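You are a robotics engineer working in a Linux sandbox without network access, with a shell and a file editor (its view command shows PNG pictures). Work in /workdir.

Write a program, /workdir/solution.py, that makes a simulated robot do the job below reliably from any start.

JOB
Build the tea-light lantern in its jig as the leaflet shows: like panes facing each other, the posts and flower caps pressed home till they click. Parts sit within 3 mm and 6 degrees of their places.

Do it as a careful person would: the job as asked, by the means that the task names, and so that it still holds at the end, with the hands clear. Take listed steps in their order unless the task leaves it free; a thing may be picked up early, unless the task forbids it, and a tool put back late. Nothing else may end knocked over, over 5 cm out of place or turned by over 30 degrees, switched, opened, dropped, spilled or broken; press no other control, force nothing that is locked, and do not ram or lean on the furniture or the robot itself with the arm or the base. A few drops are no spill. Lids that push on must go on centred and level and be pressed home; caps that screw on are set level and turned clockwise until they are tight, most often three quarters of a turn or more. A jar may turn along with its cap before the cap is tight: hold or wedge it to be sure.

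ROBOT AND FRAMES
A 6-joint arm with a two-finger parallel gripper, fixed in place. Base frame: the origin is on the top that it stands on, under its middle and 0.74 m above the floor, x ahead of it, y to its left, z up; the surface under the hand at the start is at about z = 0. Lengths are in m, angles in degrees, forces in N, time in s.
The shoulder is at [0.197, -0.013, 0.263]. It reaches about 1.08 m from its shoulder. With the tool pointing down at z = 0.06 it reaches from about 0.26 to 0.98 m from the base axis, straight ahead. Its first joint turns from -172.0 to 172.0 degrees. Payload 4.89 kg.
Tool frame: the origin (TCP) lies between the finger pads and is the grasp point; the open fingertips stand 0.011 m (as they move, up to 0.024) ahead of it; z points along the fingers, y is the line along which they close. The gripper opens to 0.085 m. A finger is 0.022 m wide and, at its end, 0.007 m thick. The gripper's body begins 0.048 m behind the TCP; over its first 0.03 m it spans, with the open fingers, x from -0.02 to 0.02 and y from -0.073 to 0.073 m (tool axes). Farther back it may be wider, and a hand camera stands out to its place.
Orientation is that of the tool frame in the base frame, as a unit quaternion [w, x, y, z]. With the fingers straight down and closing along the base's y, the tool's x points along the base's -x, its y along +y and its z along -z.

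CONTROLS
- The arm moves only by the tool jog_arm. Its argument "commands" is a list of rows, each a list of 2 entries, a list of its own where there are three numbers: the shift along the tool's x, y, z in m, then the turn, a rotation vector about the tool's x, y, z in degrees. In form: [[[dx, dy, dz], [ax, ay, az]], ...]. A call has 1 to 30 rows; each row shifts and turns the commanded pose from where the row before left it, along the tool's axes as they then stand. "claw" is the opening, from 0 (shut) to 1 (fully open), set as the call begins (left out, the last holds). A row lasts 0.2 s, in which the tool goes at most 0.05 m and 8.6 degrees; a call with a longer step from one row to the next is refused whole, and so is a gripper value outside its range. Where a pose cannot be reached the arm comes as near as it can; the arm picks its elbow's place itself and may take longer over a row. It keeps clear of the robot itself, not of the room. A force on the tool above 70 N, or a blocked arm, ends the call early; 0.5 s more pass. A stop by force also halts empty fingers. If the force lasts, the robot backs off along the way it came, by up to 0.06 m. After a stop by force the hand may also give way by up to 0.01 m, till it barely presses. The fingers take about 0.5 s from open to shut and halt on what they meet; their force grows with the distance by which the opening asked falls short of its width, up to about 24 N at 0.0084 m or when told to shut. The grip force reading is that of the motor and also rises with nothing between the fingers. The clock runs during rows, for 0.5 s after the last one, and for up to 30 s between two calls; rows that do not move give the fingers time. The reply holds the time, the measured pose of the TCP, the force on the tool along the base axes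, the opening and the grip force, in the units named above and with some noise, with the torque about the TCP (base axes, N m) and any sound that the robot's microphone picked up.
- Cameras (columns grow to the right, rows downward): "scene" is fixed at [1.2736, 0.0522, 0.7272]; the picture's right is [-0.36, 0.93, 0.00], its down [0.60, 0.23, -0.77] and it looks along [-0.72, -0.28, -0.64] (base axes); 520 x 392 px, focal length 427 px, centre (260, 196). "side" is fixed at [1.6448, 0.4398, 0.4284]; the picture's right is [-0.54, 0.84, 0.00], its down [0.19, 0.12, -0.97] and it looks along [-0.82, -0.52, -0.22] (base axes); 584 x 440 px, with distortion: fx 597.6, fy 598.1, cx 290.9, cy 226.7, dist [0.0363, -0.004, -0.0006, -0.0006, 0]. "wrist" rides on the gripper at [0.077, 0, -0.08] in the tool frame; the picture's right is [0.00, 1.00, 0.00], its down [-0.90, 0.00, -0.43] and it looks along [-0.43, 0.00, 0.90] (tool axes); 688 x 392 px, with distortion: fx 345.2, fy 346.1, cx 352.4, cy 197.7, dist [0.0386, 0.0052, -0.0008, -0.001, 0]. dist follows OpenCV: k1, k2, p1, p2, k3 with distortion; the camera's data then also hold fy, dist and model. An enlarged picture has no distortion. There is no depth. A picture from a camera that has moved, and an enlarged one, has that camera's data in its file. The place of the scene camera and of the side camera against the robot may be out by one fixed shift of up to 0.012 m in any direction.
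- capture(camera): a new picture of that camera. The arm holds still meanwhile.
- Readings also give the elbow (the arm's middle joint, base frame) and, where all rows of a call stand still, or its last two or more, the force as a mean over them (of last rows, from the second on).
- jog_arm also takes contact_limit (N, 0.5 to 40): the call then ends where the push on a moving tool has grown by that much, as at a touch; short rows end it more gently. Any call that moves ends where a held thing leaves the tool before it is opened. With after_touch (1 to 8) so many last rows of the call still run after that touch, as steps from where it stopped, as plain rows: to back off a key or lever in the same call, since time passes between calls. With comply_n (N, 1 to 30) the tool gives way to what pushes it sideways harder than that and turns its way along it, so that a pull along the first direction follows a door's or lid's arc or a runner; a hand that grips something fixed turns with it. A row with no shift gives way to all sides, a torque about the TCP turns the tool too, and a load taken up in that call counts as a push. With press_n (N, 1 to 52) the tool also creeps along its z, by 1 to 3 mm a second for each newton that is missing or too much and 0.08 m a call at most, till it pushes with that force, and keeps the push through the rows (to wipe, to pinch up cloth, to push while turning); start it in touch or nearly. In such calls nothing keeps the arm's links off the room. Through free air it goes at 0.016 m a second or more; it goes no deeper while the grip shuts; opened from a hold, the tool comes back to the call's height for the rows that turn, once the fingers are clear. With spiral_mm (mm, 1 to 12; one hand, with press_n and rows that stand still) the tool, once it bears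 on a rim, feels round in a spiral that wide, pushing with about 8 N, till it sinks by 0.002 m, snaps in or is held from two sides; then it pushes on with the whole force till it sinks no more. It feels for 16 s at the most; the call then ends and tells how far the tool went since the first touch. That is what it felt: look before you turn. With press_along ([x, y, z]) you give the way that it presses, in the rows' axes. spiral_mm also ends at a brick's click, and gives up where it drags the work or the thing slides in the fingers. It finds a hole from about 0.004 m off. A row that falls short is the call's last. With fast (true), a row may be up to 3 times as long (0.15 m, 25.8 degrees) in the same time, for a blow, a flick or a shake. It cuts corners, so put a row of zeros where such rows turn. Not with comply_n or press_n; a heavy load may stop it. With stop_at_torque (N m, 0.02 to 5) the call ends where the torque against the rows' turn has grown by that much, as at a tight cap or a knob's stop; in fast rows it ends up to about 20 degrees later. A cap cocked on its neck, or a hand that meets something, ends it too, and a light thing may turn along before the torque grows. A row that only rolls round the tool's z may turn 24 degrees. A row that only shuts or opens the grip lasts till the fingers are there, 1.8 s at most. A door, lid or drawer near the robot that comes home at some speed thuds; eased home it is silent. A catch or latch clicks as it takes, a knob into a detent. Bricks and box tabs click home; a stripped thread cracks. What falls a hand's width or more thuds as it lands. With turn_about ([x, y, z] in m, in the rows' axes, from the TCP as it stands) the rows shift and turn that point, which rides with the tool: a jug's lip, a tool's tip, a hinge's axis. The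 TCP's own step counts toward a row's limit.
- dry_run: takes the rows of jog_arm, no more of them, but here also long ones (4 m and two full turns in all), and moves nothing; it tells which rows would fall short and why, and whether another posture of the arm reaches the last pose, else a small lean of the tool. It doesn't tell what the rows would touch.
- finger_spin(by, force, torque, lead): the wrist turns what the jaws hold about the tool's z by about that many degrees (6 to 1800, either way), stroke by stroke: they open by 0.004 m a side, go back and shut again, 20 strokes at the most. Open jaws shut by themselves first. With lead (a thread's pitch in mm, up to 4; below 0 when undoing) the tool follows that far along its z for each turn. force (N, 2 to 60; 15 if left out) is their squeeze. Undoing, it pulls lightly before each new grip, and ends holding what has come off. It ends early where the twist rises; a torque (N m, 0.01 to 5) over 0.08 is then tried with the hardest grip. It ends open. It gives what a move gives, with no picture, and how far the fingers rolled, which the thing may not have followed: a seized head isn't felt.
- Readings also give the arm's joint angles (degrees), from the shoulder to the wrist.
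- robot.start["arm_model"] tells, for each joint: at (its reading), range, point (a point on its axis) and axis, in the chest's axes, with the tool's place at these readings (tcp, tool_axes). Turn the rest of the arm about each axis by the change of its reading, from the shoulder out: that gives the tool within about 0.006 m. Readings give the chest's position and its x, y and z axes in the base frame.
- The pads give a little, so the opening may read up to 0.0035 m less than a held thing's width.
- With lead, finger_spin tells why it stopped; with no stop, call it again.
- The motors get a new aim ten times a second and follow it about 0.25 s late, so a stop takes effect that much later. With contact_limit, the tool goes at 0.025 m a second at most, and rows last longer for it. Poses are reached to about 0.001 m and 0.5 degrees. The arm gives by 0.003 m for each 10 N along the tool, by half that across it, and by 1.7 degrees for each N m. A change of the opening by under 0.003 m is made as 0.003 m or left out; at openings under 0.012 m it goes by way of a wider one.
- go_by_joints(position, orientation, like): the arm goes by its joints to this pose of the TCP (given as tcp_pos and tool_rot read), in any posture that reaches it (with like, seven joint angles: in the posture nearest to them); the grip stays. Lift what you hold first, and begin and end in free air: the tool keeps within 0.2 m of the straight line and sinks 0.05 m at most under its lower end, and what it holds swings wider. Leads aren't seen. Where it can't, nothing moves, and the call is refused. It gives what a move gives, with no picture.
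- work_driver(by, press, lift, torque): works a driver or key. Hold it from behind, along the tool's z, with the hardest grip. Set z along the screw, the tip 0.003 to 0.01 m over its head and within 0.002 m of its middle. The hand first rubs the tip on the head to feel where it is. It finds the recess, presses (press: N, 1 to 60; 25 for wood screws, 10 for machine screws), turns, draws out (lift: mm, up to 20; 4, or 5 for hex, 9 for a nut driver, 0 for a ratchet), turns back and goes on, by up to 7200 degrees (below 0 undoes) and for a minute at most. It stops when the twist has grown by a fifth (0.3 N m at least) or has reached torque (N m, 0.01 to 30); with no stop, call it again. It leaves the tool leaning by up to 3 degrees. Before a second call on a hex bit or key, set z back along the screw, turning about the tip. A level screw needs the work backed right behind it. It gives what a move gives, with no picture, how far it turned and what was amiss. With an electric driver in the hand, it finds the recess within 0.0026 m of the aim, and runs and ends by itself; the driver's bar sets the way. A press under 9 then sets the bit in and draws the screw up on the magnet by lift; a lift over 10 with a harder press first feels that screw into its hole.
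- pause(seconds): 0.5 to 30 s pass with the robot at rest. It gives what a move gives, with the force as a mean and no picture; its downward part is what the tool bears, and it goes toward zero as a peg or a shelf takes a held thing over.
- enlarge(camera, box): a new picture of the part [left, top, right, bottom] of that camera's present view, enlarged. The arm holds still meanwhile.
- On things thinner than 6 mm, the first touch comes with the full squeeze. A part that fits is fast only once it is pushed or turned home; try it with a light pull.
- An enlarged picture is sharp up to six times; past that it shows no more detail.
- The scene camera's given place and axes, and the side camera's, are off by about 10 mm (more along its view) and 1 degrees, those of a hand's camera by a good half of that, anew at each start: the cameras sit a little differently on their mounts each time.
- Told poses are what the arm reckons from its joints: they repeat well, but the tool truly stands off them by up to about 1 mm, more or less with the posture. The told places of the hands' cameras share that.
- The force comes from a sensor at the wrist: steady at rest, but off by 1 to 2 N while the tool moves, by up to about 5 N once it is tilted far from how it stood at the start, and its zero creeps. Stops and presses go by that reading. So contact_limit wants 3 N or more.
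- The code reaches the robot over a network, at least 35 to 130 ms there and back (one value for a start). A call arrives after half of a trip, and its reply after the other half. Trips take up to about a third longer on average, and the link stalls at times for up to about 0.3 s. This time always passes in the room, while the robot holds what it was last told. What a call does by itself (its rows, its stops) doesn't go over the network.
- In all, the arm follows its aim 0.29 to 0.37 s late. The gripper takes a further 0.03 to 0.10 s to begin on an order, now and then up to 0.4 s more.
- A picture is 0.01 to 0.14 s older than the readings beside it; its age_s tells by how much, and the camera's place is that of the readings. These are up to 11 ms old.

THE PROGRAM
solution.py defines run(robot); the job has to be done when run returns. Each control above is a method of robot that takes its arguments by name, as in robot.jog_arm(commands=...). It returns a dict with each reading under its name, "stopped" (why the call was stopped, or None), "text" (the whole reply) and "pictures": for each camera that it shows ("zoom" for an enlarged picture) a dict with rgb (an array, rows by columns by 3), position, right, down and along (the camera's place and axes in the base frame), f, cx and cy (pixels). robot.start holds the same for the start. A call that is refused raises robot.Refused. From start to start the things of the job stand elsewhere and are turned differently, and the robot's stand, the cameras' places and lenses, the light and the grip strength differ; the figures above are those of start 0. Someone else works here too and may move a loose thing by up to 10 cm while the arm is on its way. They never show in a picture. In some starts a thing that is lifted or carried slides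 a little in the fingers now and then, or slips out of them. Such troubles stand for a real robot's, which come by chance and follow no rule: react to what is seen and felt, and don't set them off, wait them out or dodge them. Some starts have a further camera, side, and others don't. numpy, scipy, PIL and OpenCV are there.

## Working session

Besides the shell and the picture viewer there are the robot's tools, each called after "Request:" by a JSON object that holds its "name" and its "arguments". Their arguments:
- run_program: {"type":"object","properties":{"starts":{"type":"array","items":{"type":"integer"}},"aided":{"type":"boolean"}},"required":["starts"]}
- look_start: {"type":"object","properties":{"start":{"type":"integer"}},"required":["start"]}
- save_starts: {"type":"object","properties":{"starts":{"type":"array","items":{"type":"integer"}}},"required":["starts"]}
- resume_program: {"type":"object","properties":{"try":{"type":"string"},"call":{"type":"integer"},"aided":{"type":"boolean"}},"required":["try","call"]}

Start 0 reads:
time_s: 0.0
tcp_pos: [0.1554, -0.4099, 0.3077]
tool_rot: [0.0, 0.0, 1.0, 0.0]
ft_force: [0.0, 0.0, 0.0]
moment: [0.0, 0.0, 0.0]
gripper_width: 0.0853
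grip_force: 0.1
joint angles: [-95.5, -9.5, 0.0, 119.2, 109.7, 90.0, -95.5]
elbow: [0.0739, 0.069, 0.682]
chest position: [0.0, -0.0, 0.2631]
chest axes: [[1.0, 0.0, 0.0], [0.0, 1.0, 0.0], [0.0, 0.0, 1.0]]
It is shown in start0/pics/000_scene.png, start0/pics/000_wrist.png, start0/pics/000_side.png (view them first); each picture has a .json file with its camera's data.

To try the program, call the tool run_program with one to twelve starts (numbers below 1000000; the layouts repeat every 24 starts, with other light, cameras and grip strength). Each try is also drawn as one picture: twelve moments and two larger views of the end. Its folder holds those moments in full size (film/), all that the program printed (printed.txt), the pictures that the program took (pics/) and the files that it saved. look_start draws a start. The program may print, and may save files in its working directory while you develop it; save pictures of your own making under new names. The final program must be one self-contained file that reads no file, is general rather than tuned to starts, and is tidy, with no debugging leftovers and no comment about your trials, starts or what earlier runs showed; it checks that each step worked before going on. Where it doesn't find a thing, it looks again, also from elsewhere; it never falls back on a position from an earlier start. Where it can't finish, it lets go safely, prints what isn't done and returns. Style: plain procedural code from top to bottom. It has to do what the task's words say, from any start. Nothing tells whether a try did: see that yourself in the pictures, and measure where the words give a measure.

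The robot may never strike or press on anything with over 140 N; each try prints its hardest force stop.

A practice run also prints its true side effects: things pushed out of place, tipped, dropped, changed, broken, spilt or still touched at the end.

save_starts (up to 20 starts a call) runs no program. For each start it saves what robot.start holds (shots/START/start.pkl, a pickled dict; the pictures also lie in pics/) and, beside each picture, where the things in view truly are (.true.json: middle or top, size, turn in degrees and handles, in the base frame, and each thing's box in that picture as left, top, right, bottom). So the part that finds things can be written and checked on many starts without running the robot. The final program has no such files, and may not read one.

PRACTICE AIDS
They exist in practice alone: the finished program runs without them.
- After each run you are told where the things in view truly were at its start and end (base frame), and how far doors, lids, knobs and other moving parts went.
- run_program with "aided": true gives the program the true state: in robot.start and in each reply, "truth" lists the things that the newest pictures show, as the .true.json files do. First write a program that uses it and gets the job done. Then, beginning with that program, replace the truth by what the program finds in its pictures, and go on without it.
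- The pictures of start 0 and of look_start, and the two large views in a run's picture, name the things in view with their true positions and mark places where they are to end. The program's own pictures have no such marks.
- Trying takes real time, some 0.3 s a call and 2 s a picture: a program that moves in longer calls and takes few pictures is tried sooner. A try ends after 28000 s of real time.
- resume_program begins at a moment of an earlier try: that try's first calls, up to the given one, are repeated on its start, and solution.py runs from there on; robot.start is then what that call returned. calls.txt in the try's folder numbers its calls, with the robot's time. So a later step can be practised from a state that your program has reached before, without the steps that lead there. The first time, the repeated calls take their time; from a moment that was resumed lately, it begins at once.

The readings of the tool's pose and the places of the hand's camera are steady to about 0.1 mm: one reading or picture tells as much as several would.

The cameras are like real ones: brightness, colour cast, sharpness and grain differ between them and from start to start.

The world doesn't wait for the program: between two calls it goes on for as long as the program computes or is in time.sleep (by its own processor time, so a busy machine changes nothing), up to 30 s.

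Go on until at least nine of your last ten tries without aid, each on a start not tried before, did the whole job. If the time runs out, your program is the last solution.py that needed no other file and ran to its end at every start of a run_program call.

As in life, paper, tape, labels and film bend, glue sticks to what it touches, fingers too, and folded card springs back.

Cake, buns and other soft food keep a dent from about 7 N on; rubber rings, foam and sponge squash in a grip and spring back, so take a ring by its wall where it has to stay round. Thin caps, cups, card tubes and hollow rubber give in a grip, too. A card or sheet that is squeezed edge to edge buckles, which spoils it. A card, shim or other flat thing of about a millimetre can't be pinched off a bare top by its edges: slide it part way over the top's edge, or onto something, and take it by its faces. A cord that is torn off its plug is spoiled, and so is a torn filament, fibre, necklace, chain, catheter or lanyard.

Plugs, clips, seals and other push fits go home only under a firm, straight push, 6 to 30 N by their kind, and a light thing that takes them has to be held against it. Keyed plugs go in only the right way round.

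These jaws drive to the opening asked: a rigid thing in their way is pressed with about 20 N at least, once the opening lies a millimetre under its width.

```bash
cd /workdir; ls -laR . | head -50; for f in start0/pics/*.json; do echo $f; cat $f; echo; done; nproc; free -g; python3 --version
```

```text
.:
total 16
drwxr-xr-x  4 agent agent 4096 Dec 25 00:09 .
drwxr-xr-x 22 root  root  4096 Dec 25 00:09 ..
drwxr-xr-x  2 agent agent 4096 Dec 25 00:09 pics
drwxr-xr-x  3 agent agent 4096 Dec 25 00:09 start0

./pics:
total 8
drwxr-xr-x 2 agent agent 4096 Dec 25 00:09 .
drwxr-xr-x 4 agent agent 4096 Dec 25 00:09 ..

./start0:
total 12
drwxr-xr-x 3 agent agent 4096 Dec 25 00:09 .
drwxr-xr-x 4 agent agent 4096 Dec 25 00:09 ..
drwxr-xr-x 2 agent agent 4096 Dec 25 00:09 pics

./start0/pics:
total 1016
drwxr-xr-x 2 agent agent   4096 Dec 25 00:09 .
drwxr-xr-x 3 agent agent   4096 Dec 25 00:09 ..
-rw-r--r-- 1 agent agent    196 Jan  1  1970 000_scene.json
-rw-r--r-- 1 agent agent 285255 Jan  1  1970 000_scene.png
-rw-r--r-- 1 agent agent    276 Jan  1  1970 000_side.json
-rw-r--r-- 1 agent agent 355031 Jan  1  1970 000_side.png
-rw-r--r-- 1 agent agent    275 Jan  1  1970 000_wrist.json
-rw-r--r-- 1 agent agent 373583 Jan  1  1970 000_wrist.png
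start0/pics/000_scene.json
{"position": [1.2736, 0.0522, 0.7272], "right": [-0.3576, 0.9339, 0.0], "down": [0.5967, 0.2285, -0.7692], "along": [-0.7184, -0.275, -0.639], "f": 426.7, "cx": 260.0, "cy": 196.0, "age_s": 0.096}
start0/pics/000_side.json
{"position": [1.6448, 0.4398, 0.4284], "right": [-0.5368, 0.8437, 0.0], "down": [0.1876, 0.1194, -0.975], "along": [-0.8226, -0.5234, -0.2223], "f": 597.6, "cx": 290.9, "cy": 226.7, "fy": 598.1, "dist": [0.0363, -0.004, -0.0006, -0.0006, 0], "model": "radial", "age_s": 0.114}
start0/pics/000_wrist.json
{"position": [0.0777, -0.4098, 0.3867], "right": [0.0007, 1.0, -0.001], "down": [0.9026, -0.0002, 0.4304], "along": [0.4304, -0.0011, -0.9026], "f": 345.2, "cx": 352.4, "cy": 197.7, "fy": 346.1, "dist": [0.0386, 0.0052, -0.0008, -0.001, 0], "model": "radial", "age_s": 0.112}
2
               total        used        free      shared  buff/cache   available
Mem:               3           0           3           0           0           3
Swap:              0           0           0
Python 3.13.15
```

View /workdir/start0/pics/000_scene.png

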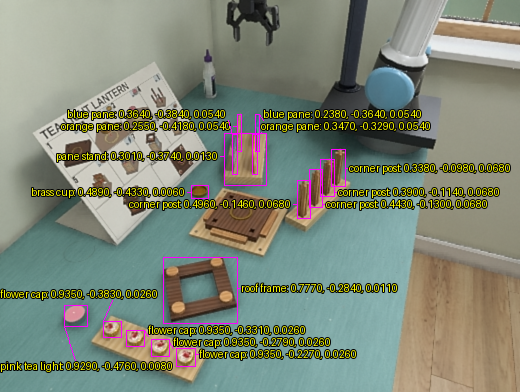

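View /workdir/start0/pics/000_wrist.png

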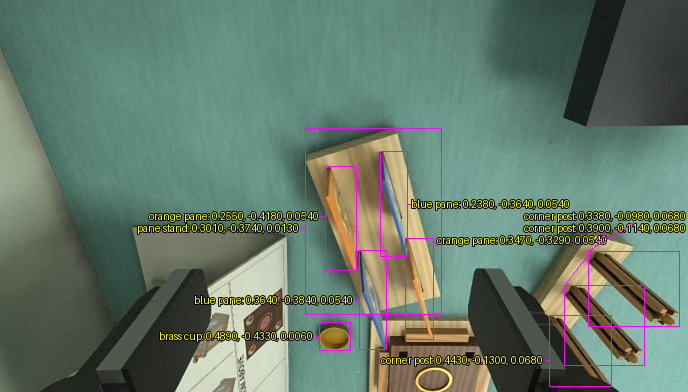

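View /workdir/start0/pics/000_side.png

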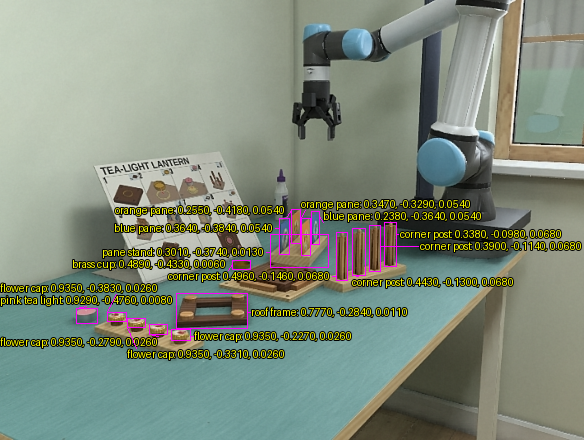

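Request:
{"name": "save_starts", "arguments": {"starts": [0,1,2,3,4,5,6,7,8,9,10,11]}}

```text
shots/0: start.pkl, pics/000_scene.true.json, pics/000_wrist.true.json, pics/000_side.true.json
shots/1: start.pkl, pics/000_scene.true.json, pics/000_wrist.true.json, pics/000_side.true.json
shots/2: start.pkl, pics/000_scene.true.json, pics/000_wrist.true.json, pics/000_side.true.json
shots/3: start.pkl, pics/000_scene.true.json, pics/000_wrist.true.json, pics/000_side.true.json
shots/4: start.pkl, pics/000_scene.true.json, pics/000_wrist.true.json, pics/000_side.true.json
shots/5: start.pkl, pics/000_scene.true.json, pics/000_wrist.true.json, pics/000_side.true.json
shots/6: start.pkl, pics/000_scene.true.json, pics/000_wrist.true.json, pics/000_side.true.json
shots/7: start.pkl, pics/000_scene.true.json, pics/000_wrist.true.json, pics/000_side.true.json
shots/8: start.pkl, pics/000_scene.true.json, pics/000_wrist.true.json, pics/000_side.true.json
shots/9: start.pkl, pics/000_scene.true.json, pics/000_wrist.true.json, pics/000_side.true.json
shots/10: start.pkl, pics/000_scene.true.json, pics/000_wrist.true.json, pics/000_side.true.json
shots/11: start.pkl, pics/000_scene.true.json, pics/000_wrist.true.json, pics/000_side.true.json
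```

```bash
cd /workdir; ls -R shots | head -40; cat shots/0/pics/*scene.true.json
```

```text
shots:
0
1
10
11
2
3
4
5
6
7
8
9

shots/0:
pics
start.pkl

shots/0/pics:
000_scene.json
000_scene.png
000_scene.true.json
000_side.json
000_side.png
000_side.true.json
000_wrist.json
000_wrist.png
000_wrist.true.json

shots/1:
pics
start.pkl

shots/1/pics:
000_scene.json
000_scene.png
000_scene.true.json
000_side.json
000_side.png
000_side.true.json
{"time_s": 0.0, "things": [{"name": "brass cup", "centre": [0.489, -0.433, 0.006], "size": [0.045, 0.045, 0.011], "yaw": 7.0, "tilt": 0, "foot_top_z": [0.0, 0.011], "box": [191, 185, 208, 198]}, {"name": "pink tea light", "centre": [0.929, -0.476, 0.008], "size": [0.038, 0.038, 0.016], "yaw": -53.0, "tilt": 0, "foot_top_z": [0.0, 0.016], "box": [64, 305, 87, 326]}, {"name": "orange pane", "centre": [0.347, -0.329, 0.054], "size": [0.085, 0.003, 0.096], "yaw": -162.0, "tilt": 2, "foot_top_z": [0.006, 0.102], "box": [252, 134, 257, 174]}, {"name": "blue pane", "centre": [0.238, -0.364, 0.054], "size": [0.085, 0.003, 0.096], "yaw": -162.0, "tilt": 2, "foot_top_z": [0.006, 0.102], "box": [255, 114, 259, 151]}, {"name": "orange pane", "centre": [0.255, -0.418, 0.054], "size": [0.085, 0.003, 0.096], "yaw": -162.0, "tilt": 2, "foot_top_z": [0.006, 0.102], "box": [237, 114, 241, 151]}, {"name": "blue pane", "centre": [0.364, -0.384, 0.054], "size": [0.085, 0.003, 0.096], "yaw": -162.0, "tilt": 2, "foot_top_z": [0.006, 0.102], "box": [232, 134, 237, 174]}, {"name": "roof frame", "centre": [0.777, -0.284, 0.011], "size": [0.132, 0.132, 0.021], "yaw": -53.0, "tilt": 0, "foot_top_z": [0.0, 0.021], "box": [163, 257, 237, 323]}, {"name": "corner post", "centre": [0.496, -0.146, 0.068], "size": [0.018, 0.018, 0.119], "yaw": 163.0, "tilt": 0, "foot_top_z":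 [0.008, 0.127], "box": [297, 180, 310, 218]}, {"name": "corner post", "centre": [0.443, -0.13, 0.068], "size": [0.018, 0.018, 0.119], "yaw": 163.0, "tilt": 0, "foot_top_z": [0.008, 0.127], "box": [309, 169, 322, 207]}, {"name": "corner post", "centre": [0.39, -0.114, 0.068], "size": [0.018, 0.018, 0.119], "yaw": 163.0, "tilt": 0, "foot_top_z": [0.008, 0.127], "box": [320, 159, 334, 196]}, {"name": "corner post", "centre": [0.338, -0.098, 0.068], "size": [0.018, 0.018, 0.119], "yaw": 163.0, "tilt": 0, "foot_top_z": [0.008, 0.127], "box": [331, 149, 345, 186]}, {"name": "flower cap", "centre": [0.935, -0.227, 0.026], "size": [0.032, 0.032, 0.006], "yaw": 180.0, "tilt": 0, "foot_top_z": [0.023, 0.029], "box": [176, 348, 195, 366]}, {"name": "flower cap", "centre": [0.935, -0.279, 0.026], "size": [0.032, 0.032, 0.006], "yaw": -130.0, "tilt": 0, "foot_top_z": [0.023, 0.029], "box": [151, 339, 169, 356]}, {"name": "flower cap", "centre": [0.935, -0.331, 0.026], "size": [0.032, 0.032, 0.006], "yaw": -80.0, "tilt": 0, "foot_top_z": [0.023, 0.029], "box": [126, 330, 144, 346]}, {"name": "flower cap", "centre": [0.935, -0.383, 0.026], "size": [0.032, 0.032, 0.006], "yaw": -30.0, "tilt": 0, "foot_top_z": [0.023, 0.029], "box": [103, 321, 121, 337]}, {"name": "pane stand", "centre": [0.301, -0.374, 0.013], "size": [0.23, 0.104, 0.026], "yaw": -162.0, "tilt": 0, "foot_top_z": [0.0, 0.026], "box": [224, 133, 266, 185]}]}
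```

```bash
cd /workdir; cat > sheet.py <<'E'
import sys, pickle, numpy as np, cv2
from PIL import Image
def sheet(ims, cols):
    h=max(i.shape[0] for i in ims); w=max(i.shape[1] for i in ims)
    rows=(len(ims)+cols-1)//cols
    S=np.zeros((rows*h,cols*w,3),np.uint8)
    for k,i in enumerate(ims):
        S[k//cols*h:k//cols*h+i.shape[0],k%cols*w:k%cols*w+i.shape[1]]=i
    return S
if __name__=='__main__':
    cam=sys.argv[1]; ims=[]
    for s in sys.argv[3:]:
        d=pickle.load(open(f'shots/{s}/start.pkl','rb'))
        if cam in d['pictures']:
            im=d['pictures'][cam]['rgb'].copy(); cv2.putText(im,s,(5,25),0,0.9,(255,0,0),2); ims.append(im)
    Image.fromarray(sheet(ims,3)).save(sys.argv[2])
E
python3 sheet.py scene pics/s1.png 0 1 2 3 4 5 6 7 8 9 10 11
python3 -c "
import pickle
d=pickle.load(open('shots/0/start.pkl','rb'))
for k,v in d.items():
    if k!='pictures': print(k,v)
for k,v in d['pictures'].items(): print(k,{a:b for a,b in v.items() if a!='rgb'})
for s in range(12):
    d=pickle.load(open(f'shots/{s}/start.pkl','rb'))
    print(s,d['tcp_pos'],d['tool_rot'],{k:(v['rgb'].shape,v['f'],v['position']) for k,v in d['pictures'].items()})
"
```

```text
stopped None
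text time_s: 0.0
tcp_pos: [0.1554, -0.4099, 0.3077]
tool_rot: [0.0, 0.0, 1.0, 0.0]
ft_force: [0.0, 0.0, 0.0]
moment: [0.0, 0.0, 0.0]
gripper_width: 0.0853
grip_force: 0.1
joint angles: [-95.5, -9.5, 0.0, 119.2, 109.7, 90.0, -95.5]
elbow: [0.0739, 0.069, 0.682]
chest position: [0.0, -0.0, 0.2631]
chest axes: [[1.0, 0.0, 0.0], [0.0, 1.0, 0.0], [0.0, 0.0, 1.0]]
time_s 0.0
tcp_pos [0.1554, -0.4099, 0.3077]
tool_rot [0.0, 0.0, 1.0, 0.0]
ft_force [0.0, 0.0, 0.0]
moment [0.0, 0.0, 0.0]
gripper_width 0.0853
grip_force 0.1
joint angles [-95.5, -9.5, 0.0, 119.2, 109.7, 90.0, -95.5]
elbow [0.0739, 0.069, 0.682]
chest position [0.0, -0.0, 0.2631]
chest axes [[1.0, 0.0, 0.0], [0.0, 1.0, 0.0], [0.0, 0.0, 1.0]]
arm_model {'at': [-95.47, -9.49, 0.0, 119.21, 109.73, 89.99, -95.48], 'range': [[-170.0, 170.0], [-95.0, 112.0], [0.0, 0.0], [2.0, 164.0], [-66.0, 273.0], [-170.0, 170.0], [-175.0, 175.0]], 'point': [[0.06, 0.0, 0.0], [0.1974, -0.0132, 0.0], [0.1974, -0.0132, 0.0], [0.0737, 0.0691, 0.4192], [0.0384, -0.2982, 0.287], [0.1649, -0.3104, 0.287], [0.1553, -0.4099, 0.187]], 'axis': [[0.0, 0.0, 1.0], [0.9954, -0.0954, 0.0], [0.0, 0.0, 0.0], [0.9954, -0.0954, 0.0], [-0.9954, 0.0954, 0.0], [0.0954, 0.9954, -0.0002], [0.0001, -0.0002, -1.0]], 'slides': [False, False, False, False, False, False, False], 'tcp': [0.1554, -0.41, 0.0449], 'tool_axes': [[-1.0, -0.0001, -0.0001], [-0.0001, 1.0, -0.0002], [0.0001, -0.0002, -1.0]]}
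scene {'position': array([1.2736, 0.0522, 0.7272]), 'right': array([-0.3576,  0.9339,  0.    ]), 'down': array([ 0.5967,  0.2285, -0.7692]), 'along': array([-0.7184, -0.275 , -0.639 ]), 'f': 426.7, 'cx': 260.0, 'cy': 196.0, 'age_s': 0.096}
wrist {'position': array([ 0.0777, -0.4098,  0.3867]), 'right': array([ 7.e-04,  1.e+00, -1.e-03]), 'down': array([ 9.026e-01, -2.000e-04,  4.304e-01]), 'along': array([ 0.4304, -0.0011, -0.9026]), 'f': 345.2, 'cx': 352.4, 'cy': 197.7, 'fy': 346.1, 'dist': array([ 0.0386,  0.0052, -0.0008, -0.001 ,  0.    ]), 'model': 'radial', 'age_s': 0.112}
side {'position': array([1.6448, 0.4398, 0.4284]), 'right': array([-0.5368,  0.8437,  0.    ]), 'down': array([ 0.1876,  0.1194, -0.975 ]), 'along': array([-0.8226, -0.5234, -0.2223]), 'f': 597.6, 'cx': 290.9, 'cy': 226.7, 'fy': 598.1, 'dist': array([ 0.0363, -0.004 , -0.0006, -0.0006,  0.    ]), 'model': 'radial', 'age_s': 0.114}
0 [0.1554, -0.4099, 0.3077] [0.0, 0.0, 1.0, 0.0] {'scene': ((392, 520, 3), 426.7, array([1.2736, 0.0522, 0.7272])), 'wrist': ((392, 688, 3), 345.2, array([ 0.0777, -0.4098,  0.3867])), 'side': ((440, 584, 3), 597.6, array([1.6448, 0.4398, 0.4284]))}
1 [0.557, -0.2457, 0.336] [0.0, 0.0, 1.0, -0.001] {'scene': ((392, 520, 3), 410.9, array([ 1.4709, -0.0842,  0.6524])), 'wrist': ((392, 688, 3), 345.2, array([ 0.4805, -0.2445,  0.4147])), 'side': ((440, 584, 3), 597.6, array([2.066 , 0.5487, 0.7774]))}
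2 [0.452, 0.0096, 0.3128] [0.0, 0.0, 1.0, 0.0] {'scene': ((392, 520, 3), 424.1, array([1.1474, 0.2297, 0.6887])), 'wrist': ((392, 688, 3), 345.2, array([0.3757, 0.0093, 0.3915])), 'side': ((440, 584, 3), 597.6, array([1.7079, 0.2053, 0.4354]))}
3 [0.4323, -0.4362, 0.2713] [0.0, -0.001, 1.0, -0.001] {'scene': ((392, 520, 3), 441.0, array([-0.2496, -1.1105,  0.7845])), 'wrist': ((392, 688, 3), 345.2, array([ 0.3559, -0.4371,  0.3498])), 'side': ((440, 584, 3), 477.0, array([0.5864, 0.0875, 0.521 ]))}
4 [0.5061, -0.3553, 0.3258] [0.001, 0.0, 1.0, 0.0] {'scene': ((392, 520, 3), 366.7, array([0.9268, 0.1745, 0.8961])), 'wrist': ((392, 688, 3), 345.2, array([ 0.4299, -0.3546,  0.4043])), 'side': ((440, 584, 3), 597.6, array([1.4054, 0.6144, 0.5826]))}
5 [0.6048, 0.1055, 0.2976] [0.0, 0.0, 1.0, -0.001] {'scene': ((392, 520, 3), 474.8, array([ 1.3477, -0.4381,  0.6159])), 'wrist': ((392, 688, 3), 345.2, array([0.5271, 0.1059, 0.3765])), 'side': ((440, 584, 3), 491.7, array([-0.0679, -0.6696,  0.5111]))}
6 [0.1591, -0.4143, 0.2911] [0.0, -0.002, 1.0, 0.0] {'scene': ((392, 520, 3), 458.7, array([ 0.6203, -1.045 ,  0.736 ])), 'wrist': ((392, 688, 3), 345.2, array([ 0.0827, -0.4153,  0.3701])), 'side': ((440, 584, 3), 556.8, array([0.1309, 0.4694, 0.3517]))}
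7 [0.4684, -0.0879, 0.3163] [0.0, -0.002, 1.0, -0.001] {'scene': ((392, 520, 3), 381.7, array([0.826 , 0.9411, 0.6579])), 'wrist': ((392, 688, 3), 345.2, array([ 0.3912, -0.0871,  0.3948])), 'side': ((440, 584, 3), 597.6, array([1.4708, 1.452 , 0.7743]))}
8 [0.3786, -0.2319, 0.31] [0.0, 0.001, 1.0, 0.0] {'scene': ((392, 520, 3), 538.5, array([1.4016, 0.4665, 0.9613])), 'wrist': ((392, 688, 3), 345.2, array([ 0.3016, -0.2313,  0.3888])), 'side': ((440, 584, 3), 597.6, array([1.9496, 0.7647, 0.5817]))}
9 [0.5883, -0.0445, 0.3507] [0.0, 0.0, 1.0, 0.0] {'scene': ((392, 520, 3), 397.5, array([1.2501, 0.0332, 0.6976])), 'wrist': ((392, 688, 3), 345.2, array([ 0.5121, -0.0439,  0.4295])), 'side': ((440, 584, 3), 597.6, array([1.739 , 0.786 , 0.7648]))}
10 [0.4621, 0.2023, 0.2825] [0.001, -0.001, 1.0, 0.0] {'scene': ((392, 520, 3), 461.8, array([1.0263, 0.2272, 0.8449])), 'wrist': ((392, 688, 3), 345.2, array([0.3843, 0.2025, 0.3613])), 'side': ((440, 584, 3), 597.6, array([1.6583, 0.3152, 0.5683]))}
11 [0.2198, -0.6003, 0.2526] [0.001, 0.001, 1.0, 0.001] {'scene': ((392, 520, 3), 404.6, array([1.036 , 0.154 , 0.8743])), 'wrist': ((392, 688, 3), 345.2, array([ 0.1409, -0.6003,  0.3307])), 'side': ((440, 584, 3), 597.6, array([1.4346, 0.5926, 0.5896]))}
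```

View /workdir/pics/s1.png

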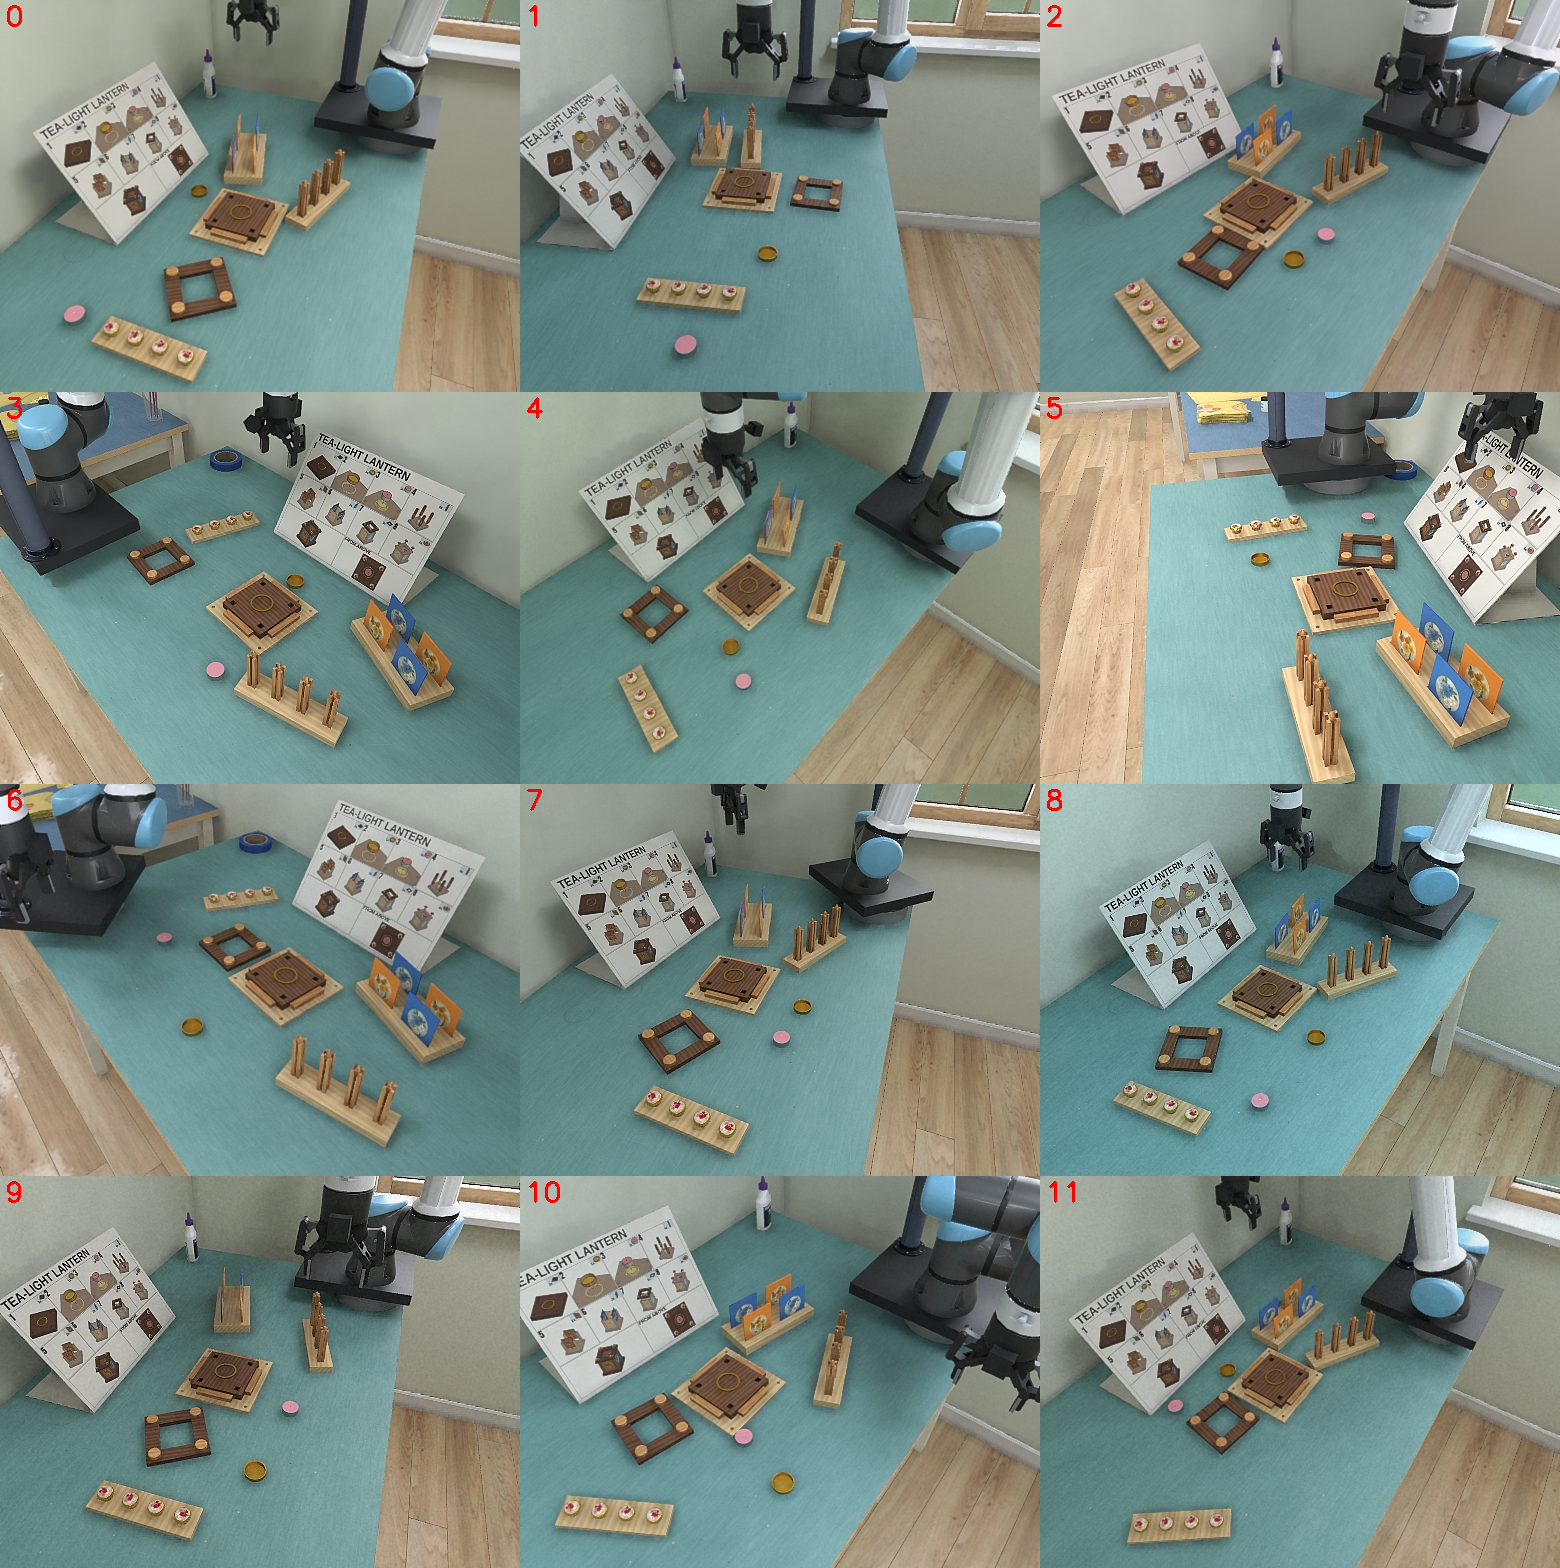

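```bash
cd /workdir; cat > solution.py <<'E'
import numpy as np
def run(robot):
    for box in ([275,25,470,220],[290,35,380,125],[350,55,440,145],[400,80,470,150],[275,85,365,175],[340,110,430,200],[200,170,325,270],[345,195,460,320],[230,250,355,355],[125,140,200,195],[183,112,263,155]):
        r=robot.enlarge(camera='scene',box=box)
        z=r['pictures']['zoom']
        print(z['rgb'].shape,{k:v for k,v in z.items() if k!='rgb'})
    print(r['text'])
    print(r.keys())
E
```

```text
(no output)
```

Request:
{"name": "run_program", "arguments": {"starts": [3], "aided": true}}

```text
start 3: the program ran to its end; ended at 1 s after 11 calls; force stops 0; side effects: none; picture: runs/002_start3/film.png
truly, at the start (base frame, m): brass cup middle [0.364, -0.585, 0.006], turned -99.0 degrees; pink tea light middle [0.043, -0.666, 0.008], turned -97.0 degrees; orange pane middle [0.354, -0.836, 0.054], turned -112.0 degrees; blue pane middle [0.311, -0.943, 0.054], turned -112.0 degrees; orange pane middle [0.364, -0.964, 0.054], turned -112.0 degrees; blue pane middle [0.407, -0.857, 0.054], turned -112.0 degrees; roof frame middle [0.155, -0.288, 0.011], turned 85.0 degrees; corner post middle [0.077, -0.747, 0.068], turned -73.0 degrees; corner post middle [0.093, -0.799, 0.068], turned -73.0 degrees; corner post middle [0.109, -0.852, 0.068], turned -73.0 degrees; corner post middle [0.125, -0.905, 0.068], turned -73.0 degrees; flower cap middle [0.296, -0.265, 0.026], turned -106.0 degrees; flower cap middle [0.346, -0.279, 0.026], turned -56.0 degrees; flower cap middle [0.396, -0.294, 0.026], turned -6.0 degrees; flower cap middle [0.445, -0.308, 0.026], turned 44.0 degrees; leaflet middle [0.565, -0.607, 0.133], turned -89.0 degrees
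truly, at the end (base frame, m): brass cup middle [0.364, -0.585, 0.006], turned -99.0 degrees; pink tea light middle [0.043, -0.666, 0.008], turned -97.0 degrees; orange pane middle [0.354, -0.836, 0.054], turned -112.0 degrees; blue pane middle [0.311, -0.943, 0.054], turned -112.0 degrees; orange pane middle [0.364, -0.964, 0.054], turned -112.0 degrees; blue pane middle [0.407, -0.857, 0.054], turned -112.0 degrees; roof frame middle [0.155, -0.288, 0.011], turned 85.0 degrees; corner post middle [0.077, -0.747, 0.068], turned -73.0 degrees; corner post middle [0.093, -0.799, 0.068], turned -73.0 degrees; corner post middle [0.109, -0.852, 0.068], turned -73.0 degrees; corner post middle [0.125, -0.905, 0.068], turned -73.0 degrees; flower cap middle [0.296, -0.265, 0.026], turned -106.0 degrees; flower cap middle [0.346, -0.279, 0.026], turned -56.0 degrees; flower cap middle [0.396, -0.294, 0.026], turned -6.0 degrees; flower cap middle [0.445, -0.308, 0.026], turned 44.0 degrees; leaflet middle [0.565, -0.607, 0.133], turned -89.0 degrees
0.4708,  0.5348, -0.7016]), 'f': 1920.8, 'cx': -66.7, 'cy': 701.2, 'age_s': 0.027}
(392, 520, 3) {'position': array([-0.2496, -1.1105,  0.7845]), 'right': array([ 0.7506, -0.6608,  0.    ]), 'down': array([-0.4636, -0.5266, -0.7125]), 'along': array([ 0.4708,  0.5348, -0.7016]), 'f': 1920.8, 'cx': -328.0, 'cy': 614.1, 'age_s': 0.044}
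(392, 520, 3) {'position': array([-0.2496, -1.1105,  0.7845]), 'right': array([ 0.7506, -0.6608,  0.    ]), 'down': array([-0.4636, -0.5266, -0.7125]), 'along': array([ 0.4708,  0.5348, -0.7016]), 'f': 2469.6, 'cx': -720.0, 'cy': 649.6, 'age_s': 0.027}
(392, 520, 3) {'position': array([-0.2496, -1.1105,  0.7845]), 'right': array([ 0.7506, -0.6608,  0.    ]), 'down': array([-0.4636, -0.5266, -0.7125]), 'along': array([ 0.4708,  0.5348, -0.7016]), 'f': 1920.8, 'cx': -1.3, 'cy': 483.5, 'age_s': 0.034}
(392, 520, 3) {'position': array([-0.2496, -1.1105,  0.7845]), 'right': array([ 0.7506, -0.6608,  0.    ]), 'down': array([-0.4636, -0.5266, -0.7125]), 'along': array([ 0.4708,  0.5348, -0.7016]), 'f': 1920.8, 'cx': -284.4, 'cy': 374.6, 'age_s': 0.017}
(392, 520, 3) {'position': array([-0.2496, -1.1105,  0.7845]), 'right': array([ 0.7506, -0.6608,  0.    ]), 'down': array([-0.4636, -0.5266, -0.7125]), 'along': array([ 0.4708,  0.5348, -0.7016]), 'f': 1728.7, 'cx': 250.2, 'cy': 101.9, 'age_s': 0.034}
(392, 520, 3) {'position': array([-0.2496, -1.1105,  0.7845]), 'right': array([ 0.7506, -0.6608,  0.    ]), 'down': array([-0.4636, -0.5266, -0.7125]), 'along': array([ 0.4708,  0.5348, -0.7016]), 'f': 1383.0, 'cx': -186.9, 'cy': 3.1, 'age_s': 0.017}
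(392, 520, 3) {'position': array([-0.2496, -1.1105,  0.7845]), 'right': array([ 0.7506, -0.6608,  0.    ]), 'down': array([-0.4636, -0.5266, -0.7125]), 'along': array([ 0.4708,  0.5348, -0.7016]), 'f': 1646.4, 'cx': 138.7, 'cy': -201.6, 'age_s': 0.034}
(392, 520, 3) {'position': array([-0.2496, -1.1105,  0.7845]), 'right': array([ 0.7506, -0.6608,  0.    ]), 'down': array([-0.4636, -0.5266, -0.7125]), 'along': array([ 0.4708,  0.5348, -0.7016]), 'f': 3057.6, 'cx': 936.0, 'cy': 393.6, 'age_s': 0.017}
(392, 520, 3) {'position': array([-0.2496, -1.1105,  0.7845]), 'right': array([ 0.7506, -0.6608,  0.    ]), 'down': array([-0.4636, -0.5266, -0.7125]), 'along': array([ 0.4708,  0.5348, -0.7016]), 'f': 2866.5, 'cx': 500.5, 'cy': 602.2, 'age_s': 0.034}
6.50 times; it has an f, cx and cy of its own
dict_keys(['stopped', 'text', '6.50 times; it has an f, cx and cy of its own', 'truth', 'pictures'])
```

Request:
{"name": "save_starts", "arguments": {"starts": [12,13,14,15,16,17,18,19,20,21,22,23]}}

```text
shots/12: start.pkl, pics/000_scene.true.json, pics/000_wrist.true.json, pics/000_side.true.json
shots/13: start.pkl, pics/000_scene.true.json, pics/000_wrist.true.json, pics/000_side.true.json
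shots/14: start.pkl, pics/000_scene.true.json, pics/000_wrist.true.json, pics/000_side.true.json
shots/15: start.pkl, pics/000_scene.true.json, pics/000_wrist.true.json, pics/000_side.true.json
shots/16: start.pkl, pics/000_scene.true.json, pics/000_wrist.true.json, pics/000_side.true.json
shots/17: start.pkl, pics/000_scene.true.json, pics/000_wrist.true.json, pics/000_side.true.json
shots/18: start.pkl, pics/000_scene.true.json, pics/000_wrist.true.json, pics/000_side.true.json
shots/19: start.pkl, pics/000_scene.true.json, pics/000_wrist.true.json, pics/000_side.true.json
shots/20: start.pkl, pics/000_scene.true.json, pics/000_wrist.true.json, pics/000_side.true.json
shots/21: start.pkl, pics/000_scene.true.json, pics/000_wrist.true.json, pics/000_side.true.json
shots/22: start.pkl, pics/000_scene.true.json, pics/000_wrist.true.json, pics/000_side.true.json
shots/23: start.pkl, pics/000_scene.true.json, pics/000_wrist.true.json, pics/000_side.true.json
```

```bash
cd /workdir; ls runs/002_start3 runs/002_start3/pics; python3 -c "
from sheet import *
import glob
f=sorted(glob.glob('runs/002_start3/pics/*zoom*.png'))
ims=[np.array(Image.open(x).convert('RGB')) for x in f]
Image.fromarray(sheet(ims[:6],3)).save('pics/a.png')
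Image.fromarray(sheet(ims[6:],3)).save('pics/b.png')
"; python3 sheet.py scene pics/s2.png 12 13 14 15 16 17 18 19 20 21 22 23
```

```text
runs/002_start3:
calls.txt
film
film.png
pics
printed.txt
solution.py

runs/002_start3/pics:
000_scene.json
000_scene.png
000_side.json
000_side.png
000_wrist.json
000_wrist.png
001_zoom.json
001_zoom.png
002_zoom.json
002_zoom.png
003_zoom.json
003_zoom.png
004_zoom.json
004_zoom.png
005_zoom.json
005_zoom.png
006_zoom.json
006_zoom.png
007_zoom.json
007_zoom.png
008_zoom.json
008_zoom.png
009_zoom.json
009_zoom.png
010_zoom.json
010_zoom.png
011_zoom.json
011_zoom.png
```

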